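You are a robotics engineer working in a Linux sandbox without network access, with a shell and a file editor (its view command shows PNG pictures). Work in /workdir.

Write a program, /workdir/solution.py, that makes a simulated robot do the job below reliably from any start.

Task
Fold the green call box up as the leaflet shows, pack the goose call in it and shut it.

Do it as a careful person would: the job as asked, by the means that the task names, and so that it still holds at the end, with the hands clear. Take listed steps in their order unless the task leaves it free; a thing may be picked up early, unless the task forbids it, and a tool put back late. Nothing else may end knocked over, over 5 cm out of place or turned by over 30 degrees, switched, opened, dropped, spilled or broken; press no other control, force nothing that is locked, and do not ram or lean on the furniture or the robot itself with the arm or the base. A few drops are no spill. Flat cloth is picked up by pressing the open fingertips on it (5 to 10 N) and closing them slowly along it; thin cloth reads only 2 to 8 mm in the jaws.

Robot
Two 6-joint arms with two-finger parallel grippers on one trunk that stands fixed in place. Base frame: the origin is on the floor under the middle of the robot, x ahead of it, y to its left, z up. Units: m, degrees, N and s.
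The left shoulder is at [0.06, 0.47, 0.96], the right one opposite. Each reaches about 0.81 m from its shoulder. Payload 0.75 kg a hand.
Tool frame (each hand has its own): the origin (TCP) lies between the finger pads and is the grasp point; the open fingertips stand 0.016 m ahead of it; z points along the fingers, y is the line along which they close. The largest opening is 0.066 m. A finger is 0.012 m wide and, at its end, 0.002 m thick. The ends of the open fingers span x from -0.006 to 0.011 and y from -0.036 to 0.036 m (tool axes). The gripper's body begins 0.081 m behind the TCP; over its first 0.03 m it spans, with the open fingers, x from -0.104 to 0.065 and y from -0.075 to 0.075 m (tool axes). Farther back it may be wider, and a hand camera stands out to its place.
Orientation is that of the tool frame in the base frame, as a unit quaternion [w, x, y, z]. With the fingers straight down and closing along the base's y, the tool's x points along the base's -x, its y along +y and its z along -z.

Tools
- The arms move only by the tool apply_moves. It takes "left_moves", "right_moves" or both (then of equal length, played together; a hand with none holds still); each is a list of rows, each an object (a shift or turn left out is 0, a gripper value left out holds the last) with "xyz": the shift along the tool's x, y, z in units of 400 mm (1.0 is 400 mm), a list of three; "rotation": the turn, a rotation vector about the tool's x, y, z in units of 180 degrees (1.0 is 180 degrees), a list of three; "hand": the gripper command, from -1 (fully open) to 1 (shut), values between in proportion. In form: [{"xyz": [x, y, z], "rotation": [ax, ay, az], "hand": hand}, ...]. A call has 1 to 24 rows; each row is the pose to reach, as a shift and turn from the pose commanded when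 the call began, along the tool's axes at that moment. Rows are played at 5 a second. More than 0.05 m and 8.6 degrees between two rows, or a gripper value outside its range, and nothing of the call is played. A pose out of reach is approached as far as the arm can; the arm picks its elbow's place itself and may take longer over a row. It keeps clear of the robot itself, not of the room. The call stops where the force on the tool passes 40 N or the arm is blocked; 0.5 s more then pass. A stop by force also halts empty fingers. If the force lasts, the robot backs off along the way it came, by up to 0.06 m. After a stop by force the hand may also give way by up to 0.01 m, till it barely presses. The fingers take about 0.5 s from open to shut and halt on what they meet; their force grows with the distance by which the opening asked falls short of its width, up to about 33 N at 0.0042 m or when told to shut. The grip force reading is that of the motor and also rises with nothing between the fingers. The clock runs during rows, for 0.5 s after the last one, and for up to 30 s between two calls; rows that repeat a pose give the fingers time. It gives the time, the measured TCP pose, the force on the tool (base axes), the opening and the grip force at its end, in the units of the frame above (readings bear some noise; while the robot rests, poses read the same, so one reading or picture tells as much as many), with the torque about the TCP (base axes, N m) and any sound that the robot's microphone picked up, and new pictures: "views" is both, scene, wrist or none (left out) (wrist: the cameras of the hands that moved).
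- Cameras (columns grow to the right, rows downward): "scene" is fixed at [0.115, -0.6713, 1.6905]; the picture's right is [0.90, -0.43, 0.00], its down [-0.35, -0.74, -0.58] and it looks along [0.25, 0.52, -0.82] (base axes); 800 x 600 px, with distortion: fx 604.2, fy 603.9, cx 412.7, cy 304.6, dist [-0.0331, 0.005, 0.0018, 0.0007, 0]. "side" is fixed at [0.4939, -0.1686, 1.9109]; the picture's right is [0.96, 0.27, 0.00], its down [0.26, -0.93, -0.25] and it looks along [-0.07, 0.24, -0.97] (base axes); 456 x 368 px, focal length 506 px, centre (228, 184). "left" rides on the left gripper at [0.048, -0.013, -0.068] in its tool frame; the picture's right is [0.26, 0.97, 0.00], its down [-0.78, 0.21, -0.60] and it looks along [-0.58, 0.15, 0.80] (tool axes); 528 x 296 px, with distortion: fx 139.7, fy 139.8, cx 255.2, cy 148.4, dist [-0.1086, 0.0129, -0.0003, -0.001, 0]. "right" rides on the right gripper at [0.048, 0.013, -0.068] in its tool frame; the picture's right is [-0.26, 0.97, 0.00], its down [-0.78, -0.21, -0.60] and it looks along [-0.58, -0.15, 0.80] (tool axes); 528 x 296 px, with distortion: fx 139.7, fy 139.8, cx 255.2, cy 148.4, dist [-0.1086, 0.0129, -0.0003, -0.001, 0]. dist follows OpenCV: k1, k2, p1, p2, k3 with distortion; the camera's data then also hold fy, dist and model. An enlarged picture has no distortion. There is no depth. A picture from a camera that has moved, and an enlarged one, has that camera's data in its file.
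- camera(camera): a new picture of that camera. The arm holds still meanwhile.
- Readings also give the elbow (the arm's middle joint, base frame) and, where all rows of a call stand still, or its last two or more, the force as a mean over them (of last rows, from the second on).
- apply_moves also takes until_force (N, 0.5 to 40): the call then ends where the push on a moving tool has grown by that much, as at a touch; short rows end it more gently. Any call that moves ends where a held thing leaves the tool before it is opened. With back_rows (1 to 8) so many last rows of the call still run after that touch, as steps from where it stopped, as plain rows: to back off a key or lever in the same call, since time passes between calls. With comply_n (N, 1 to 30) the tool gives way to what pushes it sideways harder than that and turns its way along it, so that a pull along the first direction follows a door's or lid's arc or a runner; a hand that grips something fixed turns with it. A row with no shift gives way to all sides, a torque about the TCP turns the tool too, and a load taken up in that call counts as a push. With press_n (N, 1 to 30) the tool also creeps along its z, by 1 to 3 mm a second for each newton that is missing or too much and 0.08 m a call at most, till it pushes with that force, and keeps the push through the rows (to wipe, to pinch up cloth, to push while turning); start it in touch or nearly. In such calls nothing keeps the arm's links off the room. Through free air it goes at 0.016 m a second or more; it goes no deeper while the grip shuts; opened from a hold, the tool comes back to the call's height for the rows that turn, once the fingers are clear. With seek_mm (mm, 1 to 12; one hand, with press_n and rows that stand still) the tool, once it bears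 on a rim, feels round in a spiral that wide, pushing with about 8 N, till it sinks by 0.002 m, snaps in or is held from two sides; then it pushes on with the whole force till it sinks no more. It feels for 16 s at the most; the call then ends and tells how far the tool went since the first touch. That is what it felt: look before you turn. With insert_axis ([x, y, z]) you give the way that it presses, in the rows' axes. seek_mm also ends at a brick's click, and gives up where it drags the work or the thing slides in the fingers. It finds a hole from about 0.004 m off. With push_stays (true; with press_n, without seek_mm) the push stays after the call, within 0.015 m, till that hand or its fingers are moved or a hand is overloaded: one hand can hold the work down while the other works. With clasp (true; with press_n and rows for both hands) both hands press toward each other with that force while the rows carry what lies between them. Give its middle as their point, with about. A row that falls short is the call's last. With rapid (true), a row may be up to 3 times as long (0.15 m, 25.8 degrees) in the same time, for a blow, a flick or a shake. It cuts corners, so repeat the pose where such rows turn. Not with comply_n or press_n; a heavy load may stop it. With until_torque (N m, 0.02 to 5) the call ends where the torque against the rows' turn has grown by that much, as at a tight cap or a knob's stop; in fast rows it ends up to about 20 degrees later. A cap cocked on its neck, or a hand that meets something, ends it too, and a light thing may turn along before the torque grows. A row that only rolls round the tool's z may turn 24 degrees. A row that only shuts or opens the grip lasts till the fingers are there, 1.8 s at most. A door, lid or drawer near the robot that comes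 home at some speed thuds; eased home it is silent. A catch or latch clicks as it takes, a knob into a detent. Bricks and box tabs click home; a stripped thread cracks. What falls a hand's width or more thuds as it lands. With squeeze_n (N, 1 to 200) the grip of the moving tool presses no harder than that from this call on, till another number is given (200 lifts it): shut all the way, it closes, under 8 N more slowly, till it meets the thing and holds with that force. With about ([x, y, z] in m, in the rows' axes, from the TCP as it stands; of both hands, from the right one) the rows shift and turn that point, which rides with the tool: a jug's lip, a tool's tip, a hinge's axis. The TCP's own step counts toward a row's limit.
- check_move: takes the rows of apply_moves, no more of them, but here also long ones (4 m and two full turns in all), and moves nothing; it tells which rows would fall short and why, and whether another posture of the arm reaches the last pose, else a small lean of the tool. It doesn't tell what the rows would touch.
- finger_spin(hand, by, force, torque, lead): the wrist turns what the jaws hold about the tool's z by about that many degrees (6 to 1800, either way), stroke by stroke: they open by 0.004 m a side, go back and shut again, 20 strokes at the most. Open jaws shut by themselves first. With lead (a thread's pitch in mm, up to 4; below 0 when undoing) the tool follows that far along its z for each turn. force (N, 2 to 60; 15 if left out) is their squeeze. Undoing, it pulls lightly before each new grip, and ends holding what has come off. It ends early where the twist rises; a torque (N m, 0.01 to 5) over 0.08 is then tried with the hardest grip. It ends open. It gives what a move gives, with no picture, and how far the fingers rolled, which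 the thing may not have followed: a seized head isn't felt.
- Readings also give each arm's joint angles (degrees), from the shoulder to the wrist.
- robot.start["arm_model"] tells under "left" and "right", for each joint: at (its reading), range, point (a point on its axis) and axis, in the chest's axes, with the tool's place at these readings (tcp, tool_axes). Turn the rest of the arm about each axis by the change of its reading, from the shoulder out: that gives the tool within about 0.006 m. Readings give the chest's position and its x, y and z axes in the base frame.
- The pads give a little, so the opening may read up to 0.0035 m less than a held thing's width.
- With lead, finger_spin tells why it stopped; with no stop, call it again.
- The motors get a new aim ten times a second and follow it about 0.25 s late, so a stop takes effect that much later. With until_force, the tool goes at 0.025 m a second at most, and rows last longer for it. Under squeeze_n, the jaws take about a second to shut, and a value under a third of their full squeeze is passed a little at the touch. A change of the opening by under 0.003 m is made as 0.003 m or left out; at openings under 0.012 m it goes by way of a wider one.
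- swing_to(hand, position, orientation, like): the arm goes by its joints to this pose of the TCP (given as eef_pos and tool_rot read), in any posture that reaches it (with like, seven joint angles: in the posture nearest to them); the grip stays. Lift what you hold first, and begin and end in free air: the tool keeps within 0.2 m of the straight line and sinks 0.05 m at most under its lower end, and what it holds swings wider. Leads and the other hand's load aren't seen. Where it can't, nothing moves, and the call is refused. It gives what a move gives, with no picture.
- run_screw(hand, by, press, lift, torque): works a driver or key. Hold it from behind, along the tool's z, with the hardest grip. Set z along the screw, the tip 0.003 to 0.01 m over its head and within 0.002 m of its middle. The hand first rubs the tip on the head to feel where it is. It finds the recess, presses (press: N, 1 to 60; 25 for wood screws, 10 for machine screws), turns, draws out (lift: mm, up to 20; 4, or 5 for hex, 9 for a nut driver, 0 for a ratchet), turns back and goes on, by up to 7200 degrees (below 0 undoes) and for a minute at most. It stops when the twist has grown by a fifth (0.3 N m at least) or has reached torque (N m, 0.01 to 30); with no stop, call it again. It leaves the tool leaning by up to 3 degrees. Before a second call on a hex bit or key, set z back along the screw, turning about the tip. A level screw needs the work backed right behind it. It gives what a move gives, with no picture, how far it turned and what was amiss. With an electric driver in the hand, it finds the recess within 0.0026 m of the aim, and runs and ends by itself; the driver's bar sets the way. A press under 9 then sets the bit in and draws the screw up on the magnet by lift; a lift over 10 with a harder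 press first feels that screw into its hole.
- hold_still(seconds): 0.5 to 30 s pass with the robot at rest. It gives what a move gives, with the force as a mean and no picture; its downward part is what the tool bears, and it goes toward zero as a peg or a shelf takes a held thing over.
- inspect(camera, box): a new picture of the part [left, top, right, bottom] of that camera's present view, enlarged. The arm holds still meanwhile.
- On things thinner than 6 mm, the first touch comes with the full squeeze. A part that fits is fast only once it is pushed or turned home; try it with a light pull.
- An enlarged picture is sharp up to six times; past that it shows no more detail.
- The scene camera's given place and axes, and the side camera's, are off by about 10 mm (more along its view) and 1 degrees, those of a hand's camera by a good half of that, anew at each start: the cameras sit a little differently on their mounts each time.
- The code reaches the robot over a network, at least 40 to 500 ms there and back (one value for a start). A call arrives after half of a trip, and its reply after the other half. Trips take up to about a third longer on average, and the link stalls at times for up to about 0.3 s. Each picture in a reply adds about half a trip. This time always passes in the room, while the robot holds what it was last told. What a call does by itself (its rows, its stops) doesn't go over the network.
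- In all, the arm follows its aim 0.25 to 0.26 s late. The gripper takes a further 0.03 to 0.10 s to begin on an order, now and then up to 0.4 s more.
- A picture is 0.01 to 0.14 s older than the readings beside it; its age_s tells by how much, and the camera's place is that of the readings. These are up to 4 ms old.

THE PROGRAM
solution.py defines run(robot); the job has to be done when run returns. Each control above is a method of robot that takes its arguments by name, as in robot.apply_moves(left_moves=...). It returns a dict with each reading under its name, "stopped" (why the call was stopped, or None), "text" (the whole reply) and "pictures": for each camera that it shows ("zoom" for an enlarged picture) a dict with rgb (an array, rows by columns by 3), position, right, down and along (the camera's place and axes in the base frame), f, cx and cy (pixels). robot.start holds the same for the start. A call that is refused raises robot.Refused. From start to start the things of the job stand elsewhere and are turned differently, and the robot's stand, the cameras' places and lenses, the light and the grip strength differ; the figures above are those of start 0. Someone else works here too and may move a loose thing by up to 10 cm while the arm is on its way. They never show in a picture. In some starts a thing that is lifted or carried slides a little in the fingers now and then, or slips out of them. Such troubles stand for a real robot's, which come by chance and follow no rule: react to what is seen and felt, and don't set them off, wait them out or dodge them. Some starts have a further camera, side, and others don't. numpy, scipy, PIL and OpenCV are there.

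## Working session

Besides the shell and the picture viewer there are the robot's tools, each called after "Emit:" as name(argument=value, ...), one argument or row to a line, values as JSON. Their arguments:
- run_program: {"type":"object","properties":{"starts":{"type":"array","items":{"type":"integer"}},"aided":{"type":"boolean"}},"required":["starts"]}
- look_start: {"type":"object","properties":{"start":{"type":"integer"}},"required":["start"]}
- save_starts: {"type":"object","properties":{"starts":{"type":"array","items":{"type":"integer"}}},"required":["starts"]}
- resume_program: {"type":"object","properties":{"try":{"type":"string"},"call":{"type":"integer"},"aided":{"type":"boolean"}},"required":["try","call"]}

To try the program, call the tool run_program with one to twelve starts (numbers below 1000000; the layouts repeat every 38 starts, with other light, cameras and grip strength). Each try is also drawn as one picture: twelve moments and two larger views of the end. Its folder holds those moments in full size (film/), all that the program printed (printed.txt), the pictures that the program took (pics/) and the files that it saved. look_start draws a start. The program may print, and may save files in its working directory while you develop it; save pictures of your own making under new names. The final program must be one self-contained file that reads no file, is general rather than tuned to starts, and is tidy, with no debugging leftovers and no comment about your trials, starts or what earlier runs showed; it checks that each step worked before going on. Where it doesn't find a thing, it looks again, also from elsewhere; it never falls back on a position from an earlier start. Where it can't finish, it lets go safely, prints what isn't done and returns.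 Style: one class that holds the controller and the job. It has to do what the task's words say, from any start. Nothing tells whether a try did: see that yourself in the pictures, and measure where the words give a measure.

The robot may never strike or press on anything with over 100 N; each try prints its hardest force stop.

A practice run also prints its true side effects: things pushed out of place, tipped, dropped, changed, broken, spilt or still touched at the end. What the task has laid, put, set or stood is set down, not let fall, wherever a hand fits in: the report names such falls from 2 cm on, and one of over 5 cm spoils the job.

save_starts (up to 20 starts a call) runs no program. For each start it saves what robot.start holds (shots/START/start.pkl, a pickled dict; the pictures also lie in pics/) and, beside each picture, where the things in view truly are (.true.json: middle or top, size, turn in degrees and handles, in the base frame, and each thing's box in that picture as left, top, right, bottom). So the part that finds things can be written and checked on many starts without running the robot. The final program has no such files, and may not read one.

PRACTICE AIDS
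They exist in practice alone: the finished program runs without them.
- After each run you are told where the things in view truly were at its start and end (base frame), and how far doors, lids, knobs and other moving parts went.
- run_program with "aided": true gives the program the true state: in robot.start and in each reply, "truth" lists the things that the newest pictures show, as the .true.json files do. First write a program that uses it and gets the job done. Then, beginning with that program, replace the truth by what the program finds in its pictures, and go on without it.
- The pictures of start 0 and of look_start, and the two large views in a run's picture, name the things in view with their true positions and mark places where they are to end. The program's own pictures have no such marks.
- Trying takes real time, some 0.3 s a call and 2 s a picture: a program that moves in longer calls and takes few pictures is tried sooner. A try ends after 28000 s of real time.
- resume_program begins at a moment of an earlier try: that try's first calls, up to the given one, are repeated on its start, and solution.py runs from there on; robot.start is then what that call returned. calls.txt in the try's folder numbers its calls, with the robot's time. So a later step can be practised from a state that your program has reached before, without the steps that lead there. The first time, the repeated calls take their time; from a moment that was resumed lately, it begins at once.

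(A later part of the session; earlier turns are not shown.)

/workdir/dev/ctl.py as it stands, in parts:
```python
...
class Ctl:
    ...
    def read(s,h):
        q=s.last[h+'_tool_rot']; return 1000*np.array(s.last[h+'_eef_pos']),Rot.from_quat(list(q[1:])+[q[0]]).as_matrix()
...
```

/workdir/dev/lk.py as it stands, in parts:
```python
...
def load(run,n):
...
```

```bash
cd /workdir && cat src/g_lid.py src/h_job.py
```

```text
    # ---------------------------------------------------------------- the call and the lid

    def find_call(self, near=None):
        """The call's centre and heading: looked for close by if its place is about known, else over the whole table."""
        gazes = [((430, -220), 0, 12, -10, 270), ((430, -80), 0, 25, -15, 270), ((480, -200), 90, 0, -25, 300),
                 ((380, 60), 0, 40, 0, 270), ((380, -330), 0, -10, -10, 270)]
        for gaze in ([] if near is None else [(near, 0, 15, -15, 190)]) + gazes:
            pose = self.gaze('right', *gaze)
            if inverse('right', pose.p, pose.R) is not None:
                self.travel(right=pose)
                misfit, *call = min(calls_in(self.view('right')), default=[99], key=lambda found: found[0])
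                if misfit < 22:
                    return call
        raise Trouble('the goose call is not to be seen')

    def over_call(self, centre, heading, lean, height, gap):
        """The right hand astride the call, leaning along it."""
        R = rz(heading) @ ry(lean) @ DOWN
        return Pose(centre + [0, 0, 5 + height] - 2.5 * R[:, 0], R, float(gap), np.zeros(3))

    def grasp_for(self, *places):
        """How to turn and lean the hand so that it can hold the call at each of these centres and headings."""
        def cost(turn, lean):
            poses = [self.over_call(centre, heading + turn, lean, w, 0) for centre, heading in places for w in (0, 90)]
            if max(np.linalg.norm(pose.p - WRIST * pose.R[:, 2] - SHOULDER['right']) for pose in poses) > 590:
                return np.inf
            rolls = np.array([inverse('right', pose.p, pose.R)[5] for pose in poses])
            return 10 * abs(lean) + np.abs(rolls).max() if np.ptp(rolls) < 190 and np.abs(rolls).max() < 165 else np.inf

        best = min(((turn, lean) for turn in (0, 180) for lean in range(-40, 41, 8)), key=lambda grasp: cost(*grasp))
        return best if cost(*best) < np.inf else None

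    def take_call(self, centre, heading, lean):
        """Check from just above that the call still lies there, and grip it; its place if that worked."""
        for _ in range(3):
            hover = self.over_call(centre, heading, lean, 90, OPEN)
            self.travel(right=hover._replace(p=hover.p + 25 * hover.R[:, 0] * [1, 1, 0]))
            found = [call for misfit, *call in calls_in(self.view('right')) if misfit < 30]
            seen, seen_heading = min(found, default=(np.zeros(3), 0), key=lambda call: np.linalg.norm(call[0] - centre))
            moved, turned = np.linalg.norm(seen - centre), wrap(seen_heading - heading, 180)
            if moved > 40 or abs(turned) > 20:
                return None
            centre, heading = seen, heading + turned
            if moved < 12:
                break
        self.move(step=15, right=[self.over_call(centre, heading, lean, *stage) for stage in
                                  ((50, OPEN), (0, OPEN), (0, OPEN), (0, 0), (0, 0))])
        return (centre, heading) if 22 < self.gap('right') < 38 else None

    def release_call(self):
        route = [self.shifted('right', (0, 0, w), OPEN) for w in (1, 1, 90)]
        self.move(step=20, right=route)

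    def carry(self, route, step=30):
        """Take the call along a route; False if it has slipped out of the fingers."""
        with suppress(Snag):
            self.move(step=step, again='force', right=route)
        return self.gap('right') > 22

    def lay_call(self, centre, heading):
        """Carry the call low over the table to its waiting place; gives where to look for it next."""
        for turn in sorted(wrap(np.array([90, -90]) - heading), key=abs):
            grasp = self.grasp_for((centre, heading), (PARK, heading + turn))
            if grasp:
                break
        else:
            raise Trouble('the goose call is out of reach')
        heading, lean = heading + grasp[0], grasp[1]
        held = self.take_call(centre, heading, lean)
        if held:
            middle = np.r_[min(500, (centre[0] + PARK[0]) / 2), (centre[1:] + PARK[1:]) / 2]
            route = [(*held, 14), (middle, heading + turn / 2, 14), (PARK, heading + turn, 14)]
            if self.carry([self.over_call(p, a, lean, w, 0) for p, a, w in route]):
                self.carry([self.over_call(PARK, heading + turn, lean, 0, 0)] * 2, step=5)
            centre = self.pose('right').p
        self.release_call()
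        return centre

    def park_call(self):
        """Lay the call aside, where neither the card nor the hands will come."""
        centre = None
        for _ in range(7):
            centre, heading = self.find_call(centre)
            if centre[0] - 66 * abs(cosd(heading)) > 545:
                return
            centre = self.lay_call(centre, heading)
        raise Trouble('the goose call does not stay in the hand')

    def put_call_in(self, centre, heading):
        """Carry the call low to the side of the box, then over its wall, and lay it on the base."""
        def held(u, height, gap=0, v=0):
            return self.tip('right', (u, v, 19 + height), aim(-90, 0, -20), gap, depth=12)

        beside = self.origin + rz(self.yaw) @ [-40, -205, 16]
        if self.in_box_frame(centre)[1] < -170:
            route = [self.over_call(centre, heading, 0, 14, 0), self.over_call(beside, self.yaw + 90, 0, 14, 0)]
        else:
            route = [self.over_call(p, a, 0, 75, 0) for p, a in ((centre, heading), (beside, self.yaw + 90))]
        if not (self.carry(route) and self.carry([held(-45, 70, v=200), held(-35, 70), held(0, 55), held(6, 15)])
                and self.carry([held(6, 2)] * 2, step=4)):
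            centre = self.pose('right').p
            self.move(step=20, right=[self.shifted('right', (-30, 0, 60), 0)])
            return centre
        self.move(step=20, right=[held(6, 2, 40), held(6, 2, 40), held(-5, 50, 40), held(-50, 110, 40)])
        return self.origin

    def pack_call(self):
        centre = PARK
        for _ in range(8):
            centre, heading = self.find_call(centre)
            if (np.abs(self.in_box_frame(centre)[:2]) < (40, 70)).all():
                self.travel(right=self.tip('right', (-70, 200, 160), aim(0, 20, -20), OPEN))
                return
            heading = 80 + wrap(heading - 80, 180)
            if np.linalg.norm(centre + [0, 0, WRIST] - SHOULDER['right']) > 585:
                centre = self.lay_call(centre, heading)
                continue
            held = self.take_call(centre, heading, 0)
            if held:
                centre = self.put_call_in(*held)
            else:
                self.release_call()
        raise Trouble('the goose call does not stay in the hand')

    def leave(self, hand):
        self.move(step=15, **{hand: [self.shifted(hand, (0, 0, 0)), self.shifted(hand, (0, 0, 0), 30),
                                     self.shifted(hand, (-5, 0, 70), 30)]})
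        self.travel(**{hand: aside(hand)})

    def by_lid(self, lid, gap=0, force=0, v=72):
        """The right hand astride the lid, from the side."""
        return self.tip('right', on_lid(lid, 60 + (v - 72) / 4, 0, v), aim(-90, 68, -lid), gap, push=(0, 0, -force))

    def by_flap(self, lid, flap, gap=0, force=0, radius=28):
        """The left hand astride the tuck flap."""
        place = on_lid(lid, LID, 0, 25) + radius * along(BACK, 90 + lid + flap)[0]
        return self.tip('left', place, aim(-90, 15, -lid - flap), gap, push=(0, 0, -force))

    def hold_lid(self):
        """Pinch the lid past its flat wing, and press the box onto the table by it."""
        self.travel(right=self.by_lid(-15, OPEN, v=165))
        self.move(step=20, right=[self.by_lid(-15, OPEN), self.by_lid(AJAR, 20), self.by_lid(AJAR), self.by_lid(AJAR)])
        self.move(right=[self.by_lid(AJAR, force=8)])

    def bend_flap(self):
        """Pinch the tuck flap, bend it past square and keep hold of it where it springs back to."""
        def turn(*stages):
            self.move(left=[self.by_flap(lid, max(flap, first)) for lid, flap in stages],
                      right=[self.by_lid(lid, force=8) for lid, _ in stages])

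        first = self.box['flap']
        self.travel(left=self.by_flap(AJAR, max(first, 20), OPEN, radius=90))
        self.move(step=20, left=[self.by_flap(AJAR, max(first, 10), OPEN, radius=60), self.by_flap(AJAR, first, OPEN)]
                  + [self.by_flap(AJAR, first)] * 2)
        turn((-12, 20), (-16, 40), (-20, 60))
        turn((-23, 80), (-26, 100), (-26, 118))
        turn((-22, 100), (-15, 80), (AJAR, 65))
        self.box['flap'] = 60
        self.move(left=[self.by_flap(AJAR, 65, force=8)])

    def fold_wing(self, hand):
        """Fold a wing round onto the lid and pinch it there, so that it springs back no further than square."""
        def finger(angle, gap, clear, force=0, radius=36):
            inside, out = radius * sind(angle) - clear * cosd(angle), radius * cosd(angle) + clear * sind(angle)
            return self.tip(hand, on_lid(AJAR, 55, inside, 86.9 + out), aim(-90, 68, -AJAR), gap, -1,
                            (-force * cosd(angle), -force * sind(angle), 0))

        self.travel(**{hand: finger(0, 50, 20, radius=85)})
        self.move(step=15, **{hand: [finger(0, 50, 20)]})
        for stages in (((0, 50, 4), (20, 50, 4, 3), (40, 50, 4, 4.5), (60, 50, 3, 5)),
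                       ((80, 50, 2, 5), (100, 48, 2, 3), (115, 42, 2)), ((130, 32, 1.5), (145, 24, 1.5), (160, 16, 1.5))):
            self.move(step=10, **{hand: [finger(*stage) for stage in stages]})
        self.wait(6)
        self.box[hand + ' wing'] = 95
        self.move(step=15, **{hand: [finger(140, 40, 3), finger(110, 50, 3), finger(80, 50, 6), finger(30, 50, 10, radius=90)]})

    def fold_lid(self):
        self.hold_front('left', (362, 20), 0)
        self.hold_lid()
        self.leave('left')
        self.fold_wing('left')
        self.move(left=[self.shifted('left', (-20, 40, 120))])
        self.bend_flap()
        self.move(step=20, right=[self.by_lid(AJAR), self.by_lid(AJAR, 40), self.by_lid(AJAR, 50, v=165)])
        self.fold_wing('right')
        self.move(step=20, left=[self.by_flap(AJAR, 65), self.by_flap(AJAR, 65, 30), self.by_flap(AJAR, 65, 30, radius=85)])
        self.travel(left=aside('left'))

    def lid_ready(self):
        self.look(lid=15, flap=50, left_wing=90, right_wing=90)
        return self.box['flap'] > 40 and min(self.box[h + ' wing'] for h in HANDS) > 70

    def shut_lid(self):
        """Draw the lid down by its flap, squeeze the two together, lead the flap in and press the lid home."""
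        def on_top(lid, flap, back, gap, force=0):
            return self.tip('left', on_flap(lid, flap, 36) + [0, 10, 0], aim(-90, 12, back), gap, -1, (0, 0, -force))

        def tent(lid, flap, down_lid):
            span = on_lid(lid, LID - down_lid, -1.5) - on_flap(lid, flap, 36)
            return on_top(lid, flap, -np.degrees(np.arctan2(span[2], span[0])), np.linalg.norm(span), 3)

        def press(lid, back, gap, force):
            return self.tip('left', on_lid(lid, 66, -1.5, 10), aim(-90, 12, back), gap, 1, (0, 0, -force))

        def brace(v, w, force=0):
            return self.laid_across('right', 10, v, w, force, 73)

        start = on_top(-15, 55, 5, OPEN)
        self.travel(left=start._replace(p=start.p + rz(self.yaw) @ [-25, 30, 35]), right=brace(130, 90))
        self.move(step=20, left=[start], right=[brace(94, 75)])
        self.move(step=3, right=[brace(94, 66, 12)])
        self.steer('left', [on_top(0, 70, 12, 50, 3), tent(15, 80, 16), tent(30, 92, 25), tent(42, 108, 30), tent(52, 116, 30),
                            tent(60, 116, 31), tent(68, 112, 32), press(69, -22, 52, 4), press(75, -10, OPEN, 6),
                            press(84, -6, OPEN, 8), press(93, -3, OPEN, 11)])
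        self.box.update(lid=91, flap=88)
        self.move(step=10, right=[brace(94, 66), brace(104, 76), brace(140, 100)])
        self.wait(8)
        self.move(step=10, left=[self.shifted('left', (0, 0, 10)), self.shifted('left', (0, 0, 60))])
        self.travel(**{h: aside(h) for h in HANDS})
        self.wait(20)

    def lid_shut(self):
        self.look(lid=60, left_wing=90, right_wing=90)
        return self.box['lid'] > 82 and min(self.box[h + ' wing'] for h in HANDS) > 70

    # ---------------------------------------------------------------- the job

    def steps(self):
        """What is to be done, in the leaflet's order: each step's name, its work and the check of that work."""
        return [('find the blank', self.calibrate, lambda: self.calibrated),
                ('lay the call aside', self.park_call, None),
                ('fold the front and back walls', self.fold_walls, self.walls_stand),
                ('turn the box', self.turn_box, self.box_placed),
                *(('fold the %s ears' % h, partial(self.fold_ears, h), partial(self.ears_in, h)) for h in HANDS),
                *(('lock the %s side' % h, partial(self.lock_side, h), partial(self.side_locked, h)) for h in HANDS),
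                ('fold the wings and the flap', self.fold_lid, self.lid_ready),
                ('pack the call', self.pack_call, None),
                ('shut the lid', self.shut_lid, self.lid_shut)]

    def withdraw(self):
        """Ease the fingers, draw each hand back the way it points and take it aside."""
        for hand in HANDS:
            with suppress(Trouble, self.robot.Refused):
                self.take_over(hand)
                p, R, _, push = self.goal[hand]
                gap = min(OPEN, self.gap(hand) + 16)
                route = [Pose(p - back * R[:, 2] + [0, 0, up], R, gap, push) for back, up in ((0, 0), (0, 0), (70, 5), (80, 50))]
                self.move(step=15, squeeze_n=FULL_GRIP, **{hand: route})
        for hand in HANDS:
            with suppress(Trouble, self.robot.Refused):
                self.travel(**{hand: aside(hand)})

    def attempt(self, work, check):
        """Do a step once. A step with no check of its own has seen to that when it ends without a snag."""
        try:
            work()
        except Snag:
            self.withdraw()
            return bool(check) and check()
        return not check or check()

    def run(self):
        todo = self.steps()
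        try:
            while todo:
                if not any(self.attempt(*todo[0][1:]) for _ in range(3)):
                    raise Trouble('three attempts did not do it')
                todo.pop(0)
            print('The box is folded, packed and shut.')
        except (Trouble, self.robot.Refused) as trouble:
            print('Not done: %s (%s).' % (', '.join(step[0] for step in todo), trouble))
            self.withdraw()


def run(robot):
    BoxPacker(robot).run()
```

```bash
cd /workdir && cat dev/s9.py dev/hook.py dev/mk.py dev/sum.sh dev/tab.py dev/ed.py; ls runs | tail -20; cat src/b_eyes.py
```

```text
NAMES='cal parked walls faced earsL earsR sideL sideR wings packed shut'.split()
class Dev2(Dev):
    def look(c,**k):
        try: BoxPacker.look(c,**k)
        except Trouble: say('  look 0.00 [] {}'); raise
        if DRY:
            if 'flap' in k and 'front' in k and c.box['back']<20: c.box.update(**({'lid':8} if c.box['front']>5 else {'front':18}))
            return
        if not c.T: say('  look %.2f [] {}'%c.agreed); say('  SEEN',{n:round(a) for n,a in c.box.items() if k.get(n.replace(' ','_')) or n in('x','y','yaw')}); return
        seen=dict(c.box); c.true_box(); true=dict(c.box); c.box=seen
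        d={n:seen[n]-true[n] for n in seen}
        say('  look %.2f'%c.agreed,fmt([d['x'],d['y'],wrap(d['yaw'])],1),{n:(round(seen[n]),round(true[n]),round(c.sure[n])) for n in list(PANELS)[1:] if abs(d[n])>5})
        if np.hypot(d['x'],d['y'])>6: say('LOOKOFF%.0f'%np.hypot(d['x'],d['y']))
    def bears(c,h):
        say('  bears %.1f'%((c.pose(h).p-c.goal[h].p)@unit(c.goal[h].push))); return DRY or super().bears(h)
    def loosen(c): super().loosen(); c.mark('loose')
    def withdraw(c): say('WITHDRAW'); super().withdraw()
    def steps(c):
        S=super().steps(); c.names={id(s[1]):n for s,n in zip(S,NAMES)}
        return S[([None]+NAMES).index({'loose':'parked'}.get(MARK,MARK)):NAMES.index(UNTIL or 'shut')+1]
    def attempt(c,work,check):
        n=c.names[id(work)]; ok=super().attempt(work,check) or DRY
        if n=='cal': say('offset',*[fmt(c.offset[h],2) for h in HANDS]); c.off()
        if ok: c.mark(n)
        else:
            say('FAILED-'+n); c.mark('failed'+n); c.fails=getattr(c,'fails',0)+1
            if c.fails>=FAILS: raise SystemError('enough')
        return ok
def run(robot):
    global FMIN; FMIN=16
    c=Dev2(robot)
    try: c.run()
    except SystemError: pass
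    finally: c.done()
def _tab(c,h):
    if DRY or not c.T: return
    o,t,i=(c.T.get('green call box %s %s'%(h,n),{'now':0})['now'] for n in('outer wall','wall top','inner wall')); say('  tab t%.0f i%.0f'%(t,i))
def _press(c,h): _tab(c,h); BoxPacker.press_side(c,h)
Dev2.press_side=_press

# ------------------------------------------------------------------ development harness
import pickle, time, base64, zlib
_out=open('out.txt','w')
def say(*a): print(*a,file=_out,flush=True)
def fmt(v,k=0): return '['+' '.join('%.*f'%(k,x) for x in v)+']'
SHORT={'front wall':'F','back wall':'B','lid':'Lid','tuck flap':'T'}
for _a in('left','right'):
    for _n,_k in(('front ear','fe'),('back ear','be'),('outer wall','o'),('wall top','t'),('inner wall','i'),('lid wing','w')): SHORT[_a+' '+_n]=_a[0].upper()+_k
def truth_of(r): return {t['name']:t for t in r.get('truth',[])}
class Dev(BoxPacker):
    SKIP=('robot','reply','log','marks','shown','pics','rows')
    def __init__(s,robot):
        super().__init__(robot); s.n=0; s.rows={}; s.pics=[]; s.T={}; s.fing={}; s.log=[]; s.marks={}; s.shown={}; s.cams={k:{a:(b if a!='rgb' else b.shape) for a,b in v.items()} for k,v in robot.start.get('pictures',{}).items()}
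        global STATE,MARK; STATE=MARK=None
        if STATES and (DRY or robot.start['time']>5): _,MARK,STATE=min(STATES,key=lambda e:0 if DRY else np.abs(np.array(e[0])-s.key()).sum())
        if STATE: s.__dict__.update(pickle.loads(zlib.decompress(base64.b64decode(STATE)))); s.goal={h:Pose(*g) for h,g in s.goal.items()}
    def key(s): return [*s.reply['left_eef_pos'],*s.reply['right_eef_pos'],s.reply['time']/1000]
    def mark(s,name):
        d={k:v for k,v in s.__dict__.items() if k not in s.SKIP}; d['goal']={h:tuple(g) for h,g in s.goal.items()}
        s.marks[name]=(s.n,pickle.dumps(d),s.key()); pickle.dump(s.marks,open('marks.pkl','wb')); say('==',name,'call',s.n,'t=%.0f'%s.reply['time'])
    def local(s,h):
        P=s.pose(h); return rz(s.yaw).T@(P.p+P.R@[2.5,s.fing.get(h,0)*s.goal[h].gap/2,16]-s.origin)*[1,SIDE[h],1]
    def call(s,name,**k):
        r=super().call(name,**k); s.n+=1
        s.log.append((s.n,name,{a:b for a,b in k.items() if not a.endswith('moves')},{a:b for a,b in r.items() if a!='pictures'},dict(s.command),{h:tuple(g) for h,g in s.goal.items()},dict(offset=dict(s.offset),box=dict(s.box),moves={a:b for a,b in k.items() if a.endswith('moves')},where=[f.name for f in __import__('traceback').extract_stack()][-8:])))
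        s.T.update(truth_of(r))
        if name=='camera' and not DRY: s.pics.append(dict(n=s.n,camera=k['camera'],picture=r['pictures'][k['camera']],q={h:s.joints(h) for h in HANDS},offset=dict(s.offset),mount=dict(s.mount),box=dict(s.box),truth=dict(s.T),after=list(s.marks)[-1:] ))
        if name in('apply_moves','hold_still','swing_to'):
            o='#%d'%s.n
            for h in HANDS:
                if h+'_moves' in k:
                    P=s.pose(h); g=s.goal[h]; e=rz(s.yaw).T@(P.p-g.p)*[1,SIDE[h],1]
                    o+=' %s%s e%s'%(h[0].upper(),fmt(s.local(h)),fmt(e))
                    if g.gap<12: o+=' g%.1f'%s.gap(h)
                    if np.linalg.norm(r[h+'_wrist_force'])>FMIN: o+=' F'+fmt(rz(s.yaw).T@r[h+'_wrist_force']*[1,SIDE[h],1])
            T=truth_of(r); now={SHORT[n[15:]]:round(t['now']) for n,t in sorted(T.items()) if 'now' in t}
            b=T.get('green call box')
            if b: now['box']=(*[round(1000*x) for x in b['centre']],round(b['yaw']+90))+((b['tilt'],) if b['tilt'] else ())
            b=T.get('goose call')
            if b: now['call']=(*[round(1000*x) for x in b['centre']],round(b['yaw']))+((b['tilt'],) if b['tilt'] else ())
            o+=' |'+''.join(' %s=%s'%(a,str(v).replace(' ','')) for a,v in now.items() if s.shown.get(a,0)!=v); s.shown.update(now)
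            extra=[l[:110] for l in r['text'].split('\n') if l and not l.startswith(('time','left','right','chest','stops so far'))]
            say(o,*[l[:170] for l in extra])
        return r
    def tip(s,hand,point,R,gap=0.,finger=0,*a,**k):
        s.fing[hand]=finger*SIDE[hand]; return super().tip(hand,point,R,gap,finger,*a,**k)
    def true_box(s):
        b=s.T['green call box']; s.expect(1000*np.array(b['centre']),b['yaw']+90); s.box.update({n[15:].replace('wall top','top').replace(' wall','').replace('lid wing','wing').replace('tuck ',''):t['now'] for n,t in s.T.items() if 'now' in t})
    def off(s):
        b=s.T.get('green call box')
        if b and not DRY: say('  seen-true',fmt([s.box['x']-1000*b['centre'][0],s.box['y']-1000*b['centre'][1],wrap(s.yaw-b['yaw']-90)],1))
    def snap(s,cam='scene',size=520,at=(0,0,50)):
        if DRY: return
        c=s.cams[cam]; d=(s.origin+at)/1000-c['position']; z=d@c['along']
        u=c['cx']+c['f']*(d@c['right'])/z; v=c['cy']+c['f']*(d@c['down'])/z; w=c['f']*size/z/2000
        H,W=c['rgb'][:2]; hh=w*H/W; u=np.clip(u,w,W-w); v=np.clip(v,hh,H-hh)
        return s.call('inspect',camera=cam,box=[int(u-w),int(v-hh),int(u+w),int(v+hh)])
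    def done(s): pickle.dump(s.log,open('log.pkl','wb')); pickle.dump(s.pics,open('pics.pkl','wb'))
DRY=False; FMIN=20
import os,sys,pickle,base64,zlib,glob
# mk.py exp.py [run:mark ...]: solution.py = src + harness + experiment
src=''.join(open(f).read() for f in sorted(glob.glob('src/*.py')) if 'z_' not in f)+open('dev/hook.py').read()
states=[]
for a in sys.argv[2:]:
    run,mark=a.split(':'); run=sorted(glob.glob('runs/'+run+'*'))[0]; n,d=pickle.load(open(run+'/marks.pkl','rb'))[mark][:2]
    m=pickle.load(open(run+'/marks.pkl','rb'))[mark]
    if len(m)>2: key=m[2]
    else:
        r=[l[3] for l in pickle.load(open(run+'/log.pkl','rb')) if l[0]<=n and 'left_eef_pos' in l[3]][-1]; key=[*r['left_eef_pos'],*r['right_eef_pos'],r['time']/1000]
    states.append((list(map(float,key)),mark,base64.b64encode(zlib.compress(d)).decode())); print('resume',run[5:],'call',n)
src+='STATES=%r\nUNTIL=%r\nFAILS=%d\n'%(states,os.environ.get('U'),int(os.environ.get('F',99)))
open('solution.py','w').write(src+open('dev/'+sys.argv[1]).read())
#!/bin/bash
# one line per step of each run of a batch
for r in runs/$1*; do echo "$r"; python3 - $r <<'P'
import sys,re
st={};line=[];shown={}
for l in open(sys.argv[1]+'/out.txt'):
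    if l.startswith('#'):
        for k,v in re.findall(r' (\w+)=(\S+)',l.split('|',1)[1]): st[k]=v
        n=l.split()[0]
        if 'stopped' in l: line.append(n+('SLIP' if 'left the tool' in l else 'stop'))
        if 'heard' in l: line.append(n+l.split('heard:')[1].split()[0])
        if 'out of reach' in l: line.append(n+'reach')
    elif l.startswith('=='):
        d=' '.join('%s=%s'%(k,v) for k,v in st.items() if shown.get(k,'0')!=v and (k in('box','call') or abs(int(v)-int(shown.get(k,0)))>3)); shown.update({k:v for k,v in st.items() if ' %s='%k in ' '+d})
        w=l.split(); print(' ',w[1],w[3],d,*line); line=[]
    elif l.startswith('  look'):
        m=re.match(r'  look (\S+) (\[.*?\]) (.*)',l); big={k:v for k,v in eval(m[3]).items() if abs(v[0]-v[1])>(22 if 'ear' in k else 9)}
        if float(m[1])<.9 or big: line.append('look%s%s'%(m[1],str(big).replace(' ','') if big else ''))
    elif not l.startswith(('offset','  seen')): line.append(l.strip()[:100])
print('  END',' '.join('%s=%s'%(k,v) for k,v in st.items() if shown.get(k,'0')!=v and (k in('box','call') or abs(int(v)-int(shown.get(k,0)))>3)),*line)
P
grep -h "Trouble\|Error\|Not done" $r/printed.txt | tail -1; done
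# tab.py RUN from to [l|r]: where the tab is after each call
exec(open('/workdir/dev/lib.py').read())
run=sorted(glob.glob('runs/'+sys.argv[1]+'*'))[0]; L=pickle.load(open(run+'/log.pkl','rb')); h='right' if sys.argv[-1]=='r' else 'left'; T={}
for n,name,k,r,*_ in L:
    T.update({t['name']:t for t in r.get('truth',[])})
    if int(sys.argv[2])<=n<=int(sys.argv[3]) and name=='apply_moves':
        g=lambda n:T.get('green call box '+n,{'now':0})['now']; o,t,i=(g(h+' '+n) for n in('outer wall','wall top','inner wall'))
        p=np.array([0,98.3,1.5])+61*across(o)[0]+6.8*across(o+t)[0]+61.8*across(o+t+i)[0]
        print(n,'v=%.2f w=%.2f o%.1f t%.1f i%.1f F%.1f B%.1f fe%.1f be%.1f gap %.1f grip %.0f'%(p[1],p[2],o,t,i,g('front wall'),g('back wall'),g(h+' front ear'),g(h+' back ear'),1000*r[h+'_finger_gap'],r[h+'_gripper_force']),r.get('heard') or '')
def sub(f,a,b):
    f='/workdir/src/'+f; s=open(f).read(); assert s.count(a)==1,(f,a,s.count(a)); open(f,'w').write(s.replace(a,b))
def cut(f,a,b,new):
    f='/workdir/src/'+f; s=open(f).read(); i=s.index(a); j=s.index(b,i) if b else len(s); open(f,'w').write(s[:i]+new+s[j:])
058_start43
059_start40
059_start41
059_start43
059_start45
060_start41
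061_start42
061_start44
061_start46
061_start47
062_start44
063_start44
064_start42
065_start46
066_start46
067_start42
068_start46
069_start42
070_start42
071_start42


# A picture: the camera's place, axes and lens, and how green, light and orange each pixel is beside the table.
View = namedtuple('View', 'p R lens green light orange')


def view_of(picture):
    rgb = cv2.GaussianBlur(np.asarray(picture['rgb'], np.float32), (0, 0), 0.6)
    least = rgb.min(axis=2)
    r, g, b = np.moveaxis(rgb / np.median(rgb[least >= np.percentile(least, 85)], axis=0), 2, 0)
    dist = picture.get('dist')
    lens = (picture['f'], picture.get('fy', picture['f']), picture['cx'] - 0.5, picture['cy'] - 0.5,
            *(np.zeros(5) if dist is None else dist))
    orange = np.minimum((r - b) / (r + 0.1) - 0.24, (r - g) / (r + 0.1) - 0.03)
    return View(1000 * np.array(picture['position']), np.column_stack([picture[k] for k in ('right', 'down', 'along')]),
                lens, g - 0.7 * r - 0.3 * b, (r + g + b) / 3, orange)


def project(view, points):
    """The pixels of points; those outside the lens's field land far off the picture."""
    fx, fy, cx, cy, k1, k2, p1, p2, k3 = view.lens
    x, y, z = np.moveaxis((points - view.p) @ view.R, -1, 0)
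    z = np.maximum(z, np.hypot(x, y) / 4 + 1e-6)
    x, y = x / z, y / z
    r = x * x + y * y
    grow = 1 + r * (k1 + r * (k2 + r * k3)) if k2 > 0 else 1 + np.minimum(r, 1) * (k1 + np.minimum(r, 1) * k2)
    return np.stack([fx * (x * grow + 2 * p1 * x * y + p2 * (r + 2 * x * x)) + cx,
                     fy * (y * grow + p1 * (r + 2 * y * y) + 2 * p2 * x * y) + cy], -1)


def outward(view, points, directions):
    """The pixels of points on an outline, and the outline's normals there."""
    pixels = project(view, points)
    way = project(view, points + directions) - pixels
    return pixels, way[:, ::-1] * [1, -1] / (np.linalg.norm(way, axis=1)[:, None] + 1e-9)


def sample(image, pixels, outside=0.0):
    return map_coordinates(image, [pixels[..., 1], pixels[..., 0]], order=1, cval=outside)


def evidence(view):
    """1 where a pixel shows card, -1 where it shows what lies behind, 0 where the dark robot may hide either."""
    return np.where(view.green > 0.1, 1, np.where(view.light > 0.45, -1, 0)).astype(np.float32)


def seen_side(view, points, normals):
    return points + 1.5 * normals * np.sign(((view.p - points) * normals).sum(axis=1))[:, None]


def silhouette(shape, pixels):
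    mask = np.zeros(shape, np.uint8)
    for panel in range(len(RIMS)):
        cv2.fillPoly(mask, [np.round(16 * pixels[OWNER == panel]).astype(np.int32)], 1, shift=4)
    return mask


def search(views, box, span, turn):
    """The place and yaw, up to `span` and `turn` from those given, at which the box covers the most green."""
    place, steps = placement(box)[0], np.arange(-span - 300, span + 301, 5.0)
    grid = place + np.stack(np.meshgrid(steps, steps, 0), -1)[:, :, 0]
    maps = [sample(evidence(view), project(view, grid)) for view in views]

    def match(yaw):
        points, score = folded({**box, 'yaw': yaw})[0], 0
        for view, seen in zip(views, maps):
            shadow = view.p + (points - view.p) * (view.p[2] - place[2]) / np.maximum(view.p[2] - points[:, 2:], 20)
            score += cv2.matchTemplate(seen, np.float32(silhouette((121, 121), (shadow - place)[:, :2] / 5 + 60)), cv2.TM_CCORR)
        _, best, _, at = cv2.minMaxLoc(score)
        return best, *(place[:2] + 5 * np.array(at) - span), wrap(yaw)

    _, x, y, yaw = max(map(match, box['yaw'] + np.arange(-turn, turn + 1, 4)))
    return {**box, 'x': x, 'y': y, 'yaw': yaw}


def overlap(views, maps, box):
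    """How well the box's silhouette covers the green and keeps off the rest, as an area at the box (mm2)."""
    points, _, normals = folded(box)
    return sum(m[silhouette(m.shape, project(view, seen_side(view, points, normals))) > 0].sum()
               * (np.linalg.norm(placement(box)[0] - view.p) / view.lens[0])**2 for view, m in zip(views, maps))


def settle(views, box, loose):
    """Vary the loose values one by one, each by up to its allowance, for the best overlap.

    No crease is tried past square, where its panel would vanish in the silhouette of the others.
    """
    maps = [evidence(view) for view in views]
    for share in (1, 0.3):
        for name, allowance in loose.items():
            most = max(box[name], 90) if name in PANELS else np.inf
            trials = [{**box, name: min(box[name] + share * allowance * t, most)} for t in np.linspace(-1, 1, 9)]
            scores = [overlap(views, maps, trial) for trial in trials] - 150 * np.abs(np.linspace(-1, 1, 9))
            box = trials[np.argmax(scores)]
    return box


def edges(view, box, reach):
    """Where the card's outline shows against something light, within `reach` pixels of where it is expected.

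    Gives the rim points' numbers, the pixels found and the outline's normals there, and how many were looked for.
    """
    points, directions, normals = folded(box)
    points = seen_side(view, points, normals)
    pixels, out = outward(view, points, directions)
    mask = silhouette(view.green.shape, pixels).astype(np.float32)
    before, after = (sample(mask, pixels[:, None] + s * np.array([2, 3.5, 5])[:, None] * out[:, None], 0.5).mean(axis=1)
                     for s in (-1, 1))
    chosen = np.flatnonzero((np.abs(before - after) > 0.9) & (RIM[:, 6] == 0))
    out, offsets = (out * np.sign(before - after)[:, None])[chosen], np.arange(-reach - 4, reach + 4.1, 0.5)
    lines = pixels[chosen, None] + offsets[:, None] * out[:, None]
    found, hidden = [], 0
    for i, n, green, light in zip(chosen, out, sample(view.green, lines, np.nan), sample(view.light, lines)):
        middle = len(offsets) // 2
        hidden += not (green[middle + 6] > 0.1 or light[middle + 6] > 0.45)
        fall = np.nan_to_num(green[5:-11] - green[11:-5]) * (light[14:-2] > 0.45) * (1 - 0.3 * np.abs(offsets[8:-8]) / reach)
        j = fall.argmax() + 8
        high, low = green[j - 8:j - 4].mean(), green[j + 5:j + 9].mean()
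        if fall.max() > 0.06 and high - low > 0.09 and low < 0.08:
            share = np.clip((green[j - 5:j + 6] - low) / (high - low), -0.2, 1.2)
            found.append([i, *(pixels[i] + (offsets[j - 5] - 0.25 + 0.5 * share.sum()) * n), *n])
    found = np.array(found).reshape(-1, 5)
    return found[:, 0].astype(int), found[:, 1:3], found[:, 3:], len(chosen) - hidden


def fit(views, box, loose, reaches=(10, 6, 3, 2)):
    """Fit the loose values to the card's outline in all views.

    Gives the state, the share of the outline in sight that agrees with it, and how sure each value is.
    """
    names, allowance = list(loose), np.array(list(loose.values()), float)
    x = np.zeros(len(names))

    def state(x):
        return {**box, **{name: box[name] + change for name, change in zip(names, x * allowance)}}

    def misses(x):
        points, _, normals = folded(state(x))
        return np.concatenate([((project(view, seen_side(view, points[i], normals[i])) - pixels) * out).sum(axis=1)
                               for view, (i, pixels, out, _) in zip(views, found)])

    for reach in reaches:
        found = [edges(view, state(x), reach) for view in views]
        miss = misses(x)
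        slope = np.column_stack([(misses(x + 0.001 * e) - miss) / 0.001 for e in np.eye(len(x))])
        step = np.zeros(len(x))
        for _ in range(8):
            weight = 1 / ((reach / 3)**2 + (miss + slope @ step)**2) / 3
            sureness = slope.T @ (weight[:, None] * slope) + np.eye(len(x))
            step = -np.linalg.solve(sureness, slope.T @ (weight * miss) + x)
        x = x + step
    agreed = (np.abs(misses(x)) < 1.5).sum() / max(30, sum(f[3] for f in found))
    return state(x), agreed, dict(zip(names, allowance * np.sqrt(np.diag(np.linalg.inv(sureness)))))


def calls_in(view):
    """Every orange patch of the call's size in a view, as its misfit, centre and heading."""
    grid = np.stack(np.meshgrid(np.arange(120, 820, 2.0), np.arange(-620, 520, 2.0), TABLE + 16), -1)[:, :, 0]
    pixels, disc = project(view, grid), cv2.getStructuringElement(cv2.MORPH_ELLIPSE, (7, 7))
    light = sample(view.light, pixels)
    mask = cv2.morphologyEx(np.uint8((sample(view.orange, pixels) > 0) & (light > 0.13)), cv2.MORPH_CLOSE, disc)
    clear = (light > 0.3) | (sample(view.green, pixels) > 0.06)
    found = []
    for contour in cv2.findContours(mask, cv2.RETR_EXTERNAL, cv2.CHAIN_APPROX_SIMPLE)[0]:
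        if not 400 < cv2.contourArea(contour) < 2500:
            continue
        patch = cv2.drawContours(np.zeros_like(mask), [contour], 0, 1, -1)
        points = grid[patch > 0]
        axes = np.linalg.eigh(np.cov(points[:, :2].T))[1]
        low, high = np.percentile(points[:, :2] @ axes, (0.5, 99.5), axis=0)
        centre = np.r_[axes @ (low + high) / 2, TABLE + 16]
        slant = np.abs((view.p - centre)[:2] @ axes) / (view.p - centre)[2]
        misfit = np.abs(high - low - [32 * np.hypot(1, slant[0]), 128 + 22 * slant[1]]).sum()
        around = cv2.dilate(patch, disc, iterations=2) > cv2.dilate(patch, disc)
        found.append((misfit + 60 * (1 - clear[around].mean()) + 5 * slant.sum(), centre,
                      np.degrees(np.arctan2(axes[1, 1], axes[0, 1]))))
    return found


def mounted(camera, mount, joints):
    """The place and axes of a camera: a hand's camera rides on the tool."""
    tcp, tool = forward(camera, joints) if camera in HANDS else (np.zeros(3), np.eye(3))
    return tcp + tool @ mount[0], tool @ mount[1]


def on_fingers(views, mount):
    """The mount of a hand's camera, shifted so that the open fingers show where they do in all its views."""
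    points, directions = np.moveaxis(np.array(
        [(start + t * np.array(way), -s * sense * np.array(way)) for s in (1, -1) for start, way, sense, steps in (
            ((-1.5, 33 * s, 16), (-0.338, 0.089 * s, -1), 1, range(3, 28, 2)),
            ((8.2, 35.1 * s, 16), (0.203, 0.428 * s, -1), -1, range(3, 28, 2)),
            ((0, 33 * s, 16), (1, 0, 0), -1, range(1, 6))) for t in steps]), 1, 0)
    view, light = views[0]._replace(p=mount[0], R=mount[1]), np.percentile([v.light for v in views], 80, axis=0)
    for reach in (14, 8, 4, 2):
        pixels, out = outward(view, points, directions)
        lines = pixels[:, None] + np.arange(-reach, reach + 0.1, 0.25)[:, None] * out[:, None]
        rise = sample(light, lines + out[:, None]) - sample(light, lines - out[:, None])
        found = lines[np.arange(len(lines)), rise.argmax(axis=1)]
        view = view._replace(p=least_squares(lambda p: ((project(view._replace(p=p), points) - found) * out).sum(axis=1),
                                             view.p, loss='soft_l1', f_scale=0.5).x)
    return view.p, view.R


def adjust(box, shots, offset, mount):
    """The blank's place, the joints' offsets and the cameras' mounts that best explain all shots of the blank.

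    A hand's camera may only swivel about the fingertips. Also gives by how many pixels the worst shot is still off.
    """
    def moved(camera, d):
        (p, R), tips = mount[camera], np.array([2.5, 0, 16])
        if camera in HANDS:
            return tips + turn_by(0.4 * d[3:]) @ (p - tips) + 0.15 * d[:3], turn_by(0.4 * d[3:]) @ R
        return p + 12 * d[:3], turn_by(d[3:]) @ R

    def unpack(x):
        return ({**box, 'x': box['x'] + 50 * x[0], 'y': box['y'] + 50 * x[1], 'yaw': box['yaw'] + 10 * x[2]},
                {h: offset[h] + 4 * d for h, d in zip(HANDS, x[3:15].reshape(2, 6))},
                {camera: moved(camera, d) for camera, d in zip(mount, x[15:].reshape(-1, 6))})

    def misses(x):
        blank, offsets, mounts = unpack(x)
        points, _, normals = folded(blank)
        for camera, q, view, (i, pixels, out, _) in shots:
            p, R = mounted(camera, mounts[camera], q + offsets[camera] if camera in HANDS else None)
            view = view._replace(p=p, R=R)
            yield ((project(view, seen_side(view, points[i], normals[i])) - pixels) * out).sum(axis=1)

    x = least_squares(lambda x: np.concatenate([*(m / 2 for m in misses(x)), x]), np.zeros(15 + 6 * len(mount)),
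                      loss='soft_l1', ftol=1e-5).x
    return *unpack(x), max(np.median(np.abs(m)) for m in misses(x))
```

```bash
cd /workdir && cat > dev/mx.py <<'E'
# mx.py RUN...: the largest angle that each crease reached
exec(open('/workdir/dev/lib.py').read())
for a in sys.argv[1:]:
  for run in sorted(glob.glob('runs/'+a+'*')):
    L=pickle.load(open(run+'/log.pkl','rb')); M={}; m={}
    for n,name,k,r,*_ in L:
        for t in r.get('truth',[]):
            if 'now' in t: M[t['name'][15:]]=max(M.get(t['name'][15:],-99),t['now']); m[t['name'][15:]]=min(m.get(t['name'][15:],99),t['now'])
    print(run[5:],{k:round(v) for k,v in M.items() if k in('front wall','back wall','left back ear','left front ear','tuck flap','left lid wing','right lid wing')},'lid min',m.get('lid'))
E
python3 dev/mx.py 059 061; grep -n "B=1[2-4]" runs/061_start42/out.txt runs/061_start46/out.txt | cut -c1-260; sed -n 1,60p runs/068_start46/out.txt | cut -c1-220
```

```text
059_start40 {'left back ear': 160, 'back wall': 144, 'left lid wing': 156, 'right lid wing': 166, 'left front ear': 172, 'front wall': 149, 'tuck flap': 118} lid min -34.7
059_start41 {'back wall': 144, 'left back ear': 166, 'front wall': 150, 'left front ear': 172, 'left lid wing': 0, 'tuck flap': 8, 'right lid wing': 0} lid min -34.2
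059_start43 {'right lid wing': 166, 'front wall': 150, 'left front ear': 172, 'back wall': 143, 'left back ear': 162, 'left lid wing': 157, 'tuck flap': 116} lid min -34.2
059_start45 {'left back ear': 160, 'left lid wing': 156, 'back wall': 145, 'left front ear': 172, 'front wall': 149, 'tuck flap': 123, 'right lid wing': 160} lid min -34.1
061_start42 {'right lid wing': 1, 'left back ear': 149, 'left front ear': 172, 'left lid wing': 0, 'back wall': 139, 'front wall': 149, 'tuck flap': 14} lid min -27.3
061_start44 {'left front ear': 172, 'front wall': 148, 'left back ear': 160, 'back wall': 145, 'right lid wing': 0, 'left lid wing': 0, 'tuck flap': 8} lid min -34.2
061_start46 {'front wall': 150, 'left front ear': 172, 'back wall': 145, 'right lid wing': 0, 'left back ear': 160, 'left lid wing': 0, 'tuck flap': 8} lid min -34.9
061_start47 {'right lid wing': 0, 'left back ear': 163, 'left lid wing': 0, 'back wall': 146, 'front wall': 148, 'left front ear': 172, 'tuck flap': 8} lid min -35.1
runs/061_start42/out.txt:119:#160 L[220 2 114] e[-3 2 -6] | B=13 Lid=29 T=6
runs/061_start42/out.txt:143:#184 L[6 -19 36] e[-5 3 1] g0.0 F[10 5 14] | B=137 F=149 Lbe=-1 Lo=-2 Lid=-24 Rbe=-2 T=12
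runs/061_start42/out.txt:144:#185 | B=139 Lbe=-7 Lfe=-30 Lid=-27 Rbe=-7 Rfe=-30 Rw=0 box=(344,53,741,90)
runs/061_start46/out.txt:96:#133 L[11 -21 36] e[1 1 1] g0.0 F[20 11 22] | B=140 F=149 Lbe=-4 Lfe=-29 Lid=-28 Rbe=-4 Rfe=-29 box=(346,53,741,94)
runs/061_start46/out.txt:97:#134 | B=145 F=150 Lbe=-20 Lfe=-36 Lid=-35 Rbe=-20 Rfe=-36 T=0 box=(346,52,741,94)
#199 L[-40 385 205] e[-0 2 1] R[-9 125 110] e[1 0 -0] g0.0 | B=72 F=73 Lbe=95 Lfe=103 Lid=-5 Rbe=95 Rfe=103 box=(386,-3,741,1) call=(580,-263,756,-90)
#200 R[24 76 72] e[-0 -0 -0] g0.0 |
#201 R[10 76 47] e[-1 0 -3] g0.0 | B=93 Rbe=100 box=(392,-4,741,3)
#202 R[-8 124 110] e[2 -1 -0] g0.0 | B=85 Rbe=95
#203 L[-38 382 206] e[1 -1 2] R[-51 40 101] e[0 -0 1] |
#204 R[-51 41 33] e[0 1 -0] g1.9 | B=82 F=89 box=(385,-5,741,2)
#205 R[-53 41 33] e[-1 1 -0] g1.9 F[1 2 21] | F=90 box=(399,-2,741,-10)
#206 L[5 266 70] e[2 1 -0] g0.0 | box=(400,-2,742,-10)
#207 L[3 255 17] e[-0 -0 -1] g0.0 R[-53 49 43] e[-1 0 -2] g1.9 | Ro=10 box=(400,-6,759,-10,10)
#208 L[2 205 17] e[-1 -0 -1] g0.0 |
#209 R[-50 41 32] e[1 1 -1] g1.9 F[-1 5 19] | B=81 Li=7 Lo=11 Lt=7 Ro=1 Rt=1 box=(403,-5,742,-12)
#210 L[1 119 102] e[-2 -2 0] | Li=6 Lo=73 box=(403,-4,742,-11)
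#211 L[6 56 81] e[2 2 1] | Lfe=104 Li=11 Lo=91 Lt=58 box=(403,-4,741,-11)
#212 L[5 54 53] e[1 2 -1] | Lfe=103 Li=34 Lt=81
#213 L[4 73 27] e[0 1 1] | B=82 Lbe=93 Lfe=94 Li=78 Lo=90 Lt=85
#214 L[2 91 29] e[-3 -3 -1] g8.1 | Lbe=90 Lfe=90 Li=109 Lt=71 box=(402,-4,742,-11)
#215 L[2 91 29] e[-3 -3 -0] g8.9 F[-12 10 6] | Li=108 Lt=72 box=(402,-4,741,-11)
#216 L[1 91 17] e[-4 -3 1] g8.9 F[-4 2 18] | B=87 Li=100 Lt=80 heard: click
#217 L[5 94 102] e[0 -0 2] | B=88 Lt=79 box=(402,-4,742,-11)
#218 R[-52 39 101] e[-0 -1 1] | box=(402,-4,741,-11)
  tab t79 i100
#219 L[-4 83 74] e[1 1 -0] g0.0 |
#220 L[-6 83 64] e[-1 1 -1] g0.0 F[-4 1 17] | Li=85 Lt=94
#221 L[-6 110 110] e[-1 0 -0] g0.0 | box=(402,-3,741,-11)
#222 L[-51 167 199] e[-0 1 -0] R[36 276 199] e[0 -1 -1] |
  look 0.97 [-4.0 -0.5 0.0] {'right front ear': (113, 103, 4)}
== sideL call 226 t=515
#227 L[-53 41 99] e[-2 1 -1] R[15 381 206] e[2 -0 2] | Ro=0
#228 L[-53 40 32] e[-1 -0 -1] g1.9 | B=89 Li=86 box=(399,-2,742,-11)
#229 L[-52 42 32] e[-1 2 -1] g1.9 F[1 1 21] | box=(401,2,742,11)
#230 R[4 265 69] e[1 0 -0] g0.0 |
#231 L[-53 50 42] e[-2 1 -3] g1.9 R[3 255 17] e[-0 -0 -1] g0.0 | box=(399,6,760,11,11)
#232 R[3 205 17] e[0 0 -1] g0.0 |
#233 L[-51 42 32] e[0 2 -1] g1.9 F[-4 9 19] | Ri=6 Ro=11 Rt=7 box=(402,5,742,12)
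#234 R[3 118 102] e[-0 -3 0] | Ro=73
#235 R[7 56 82] e[3 2 1] | Ri=11 Ro=91 Rt=59 box=(402,5,741,12)
#236 R[5 53 54] e[2 0 0] | Ri=13 Ro=90 Rt=98 box=(402,4,741,12)
#237 R[4 70 28] e[1 -2 1] | Rbe=93 Rfe=94 Ri=60 Rt=99 box=(402,5,741,12)
#238 R[4 90 32] e[-1 -4 2] g8.5 | Rbe=90 Rfe=90 Ri=107 Rt=73 box=(403,4,741,12)
#239 R[4 90 32] e[-1 -4 3] g8.9 | Ri=105 Rt=75
#240 R[2 90 18] e[-3 -4 2] g8.9 F[-7 5 21] | Ri=96 Rt=85 heard: click
#241 R[6 92 102] e[1 -2 2] | B=90 Lid=-4 Ri=95 Rt=84 box=(403,4,742,12)
#242 L[-51 40 101] e[0 -0 1] | box=(403,4,741,12)
  tab t84 i95
#243 R[-3 83 73] e[2 1 -1] g0.0 |
#244 R[-4 83 65] e[1 1 0] g0.0 F[-4 -1 17] | Ri=85 Rt=94
#245 R[-5 111 109] e[-0 1 -1] g0.0 | box=(402,3,741,12)
#246 L[32 235 200] e[-0 -0 0] R[-53 208 198] e[-0 0 -1] |
  look 0.95 [-3.2 0.2 -0.3] {}
== sideR call 250 t=567
```

```bash
cd /workdir && sed -n 1,45p runs/071_start42/out.txt | cut -c1-200
```

```text
#250 L[-39 381 202] e[-0 -1 -2] R[-53 38 100] e[-1 -2 0] | B=70 F=73 Lbe=88 Lfe=103 Lid=-2 Rbe=96 Rfe=103 T=12 box=(388,-7,741,0) call=(578,-285,756,89)
#251 R[-54 40 31] e[-2 -0 -2] g2.1 | F=90 Rbe=95 box=(384,-7,741,1)
#252 R[-53 43 31] e[-1 3 -2] g2.1 F[-0 1 17] | box=(400,-9,741,-11)
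#253 L[6 264 69] e[3 -0 -1] g0.0 | box=(400,-9,742,-11)
#254 L[5 256 17] e[2 1 -1] g0.0 R[-53 49 42] e[-2 0 -3] g2.1 | F=89 Ro=8 Rt=1 box=(400,-11,759,-11,9)
#255 L[3 206 17] e[-0 1 -1] g0.0 |
#256 R[-51 42 31] e[1 2 -2] g2.1 F[-3 8 17] | F=90 Li=7 Lo=11 Lt=7 Ro=1 box=(403,-9,742,-12)
#257 L[2 116 102] e[-1 -5 0] | Li=6 Lo=73
#258 L[5 56 80] e[2 2 -1] | Lbe=94 Li=13 Lo=91 Lt=49 box=(403,-9,741,-12)
#259 R[-51 39 101] e[0 -1 1] | Li=10 Lt=48 Ro=0 box=(402,-12,741,-12)
#260 R[-11 123 110] e[-1 -2 0] g0.0 | Li=9 Lt=47 box=(402,-14,741,-12)
#261 R[24 80 69] e[0 4 -3] g0.0 | Lt=46 box=(402,-15,741,-12)
#262 R[5 74 47] e[-4 -2 -2] g0.0 | B=91 Lbe=91 Li=8 Lo=90 Lt=45 Rbe=105 Rfe=104 box=(404,-17,741,-11)
#263 L[5 55 53] e[2 2 -1] | Lbe=89 Li=11 Lo=88 Lt=96 Rbe=104
#264 L[18 73 38] e[13 1 10] | Lfe=89 Li=64 Lo=89 Lt=97 Rbe=105 Rfe=102 box=(411,-18,742,-15)
#265 R[6 72 47] e[-4 -2 -3] g0.0 | Rbe=108 Rfe=103 box=(411,-18,742,-16)
#266 L[6 83 37] e[2 -8 7] g15.0 | F=89 Li=70 Lt=93 Rbe=105 Rfe=102 Ro=1 box=(405,-13,741,-12)
#267 L[14 86 40] e[10 -5 13] | Li=66 Lt=96 Rbe=104 Rfe=101 Ro=2 box=(410,-13,744,-15,2)
#268 R[5 69 47] e[-1 -2 -1] g0.0 | F=90 Li=63 Lt=98 Ro=1 box=(410,-12,741,-15)
#269 L[5 88 35] e[1 -4 5] g11.4 F[-11 9 10] | Li=100 Lt=73 box=(408,-11,741,-13)
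#270 L[4 86 29] e[0 -6 2] | Li=89 Lt=80 Rfe=102 box=(408,-11,741,-14)
#271 R[5 66 47] e[-1 -2 -1] g0.0 | F=89 Rbe=107
#272 L[2 89 30] e[-2 -3 0] g8.7 | Lbe=90 Lfe=90 Li=111 Lo=90 Lt=69 Rbe=108 box=(407,-11,741,-13)
#273 L[4 89 30] e[-0 -3 1] g8.7 | Li=110 Lt=70 box=(408,-11,741,-13)
#274 L[0 89 14] e[-4 -3 -2] g9.0 F[-8 5 18] | F=90 Rfe=103
#275 L[5 89 27] e[1 -3 0] | Li=106 box=(408,-10,742,-13)
#276 L[6 89 101] e[2 -3 2] | box=(408,-10,741,-13)
#277 R[-9 125 107] e[1 -0 -3] g0.0 | Lid=-4 Rbe=96 Rfe=101 Ro=0
  tab t70 i106
#278 L[-3 84 73] e[2 2 -1] g0.0 |
#279 L[-6 83 61] e[-1 1 -4] g0.0 | F=89 Li=105 Lt=71
#280 L[-6 83 60] e[-1 1 -5] g0.0 F[-5 2 19] | Lbe=89 Lfe=89 Li=104
#281 L[-5 108 109] e[-0 -2 -1] g0.0 | Li=105
#282 L[-51 166 198] e[3 -0 -2] R[34 276 201] e[1 -0 1] | T=11
  look 0.84 [-4.6 5.2 0.9] {'back': (81, 91, 1), 'left top': (53, 71, 4), 'right front ear': (108, 101, 4), 'right back ear': (102, 96, 3)}
LOOKOFF7
FAILED-sideL
== failedsideL call 286 t=548
```

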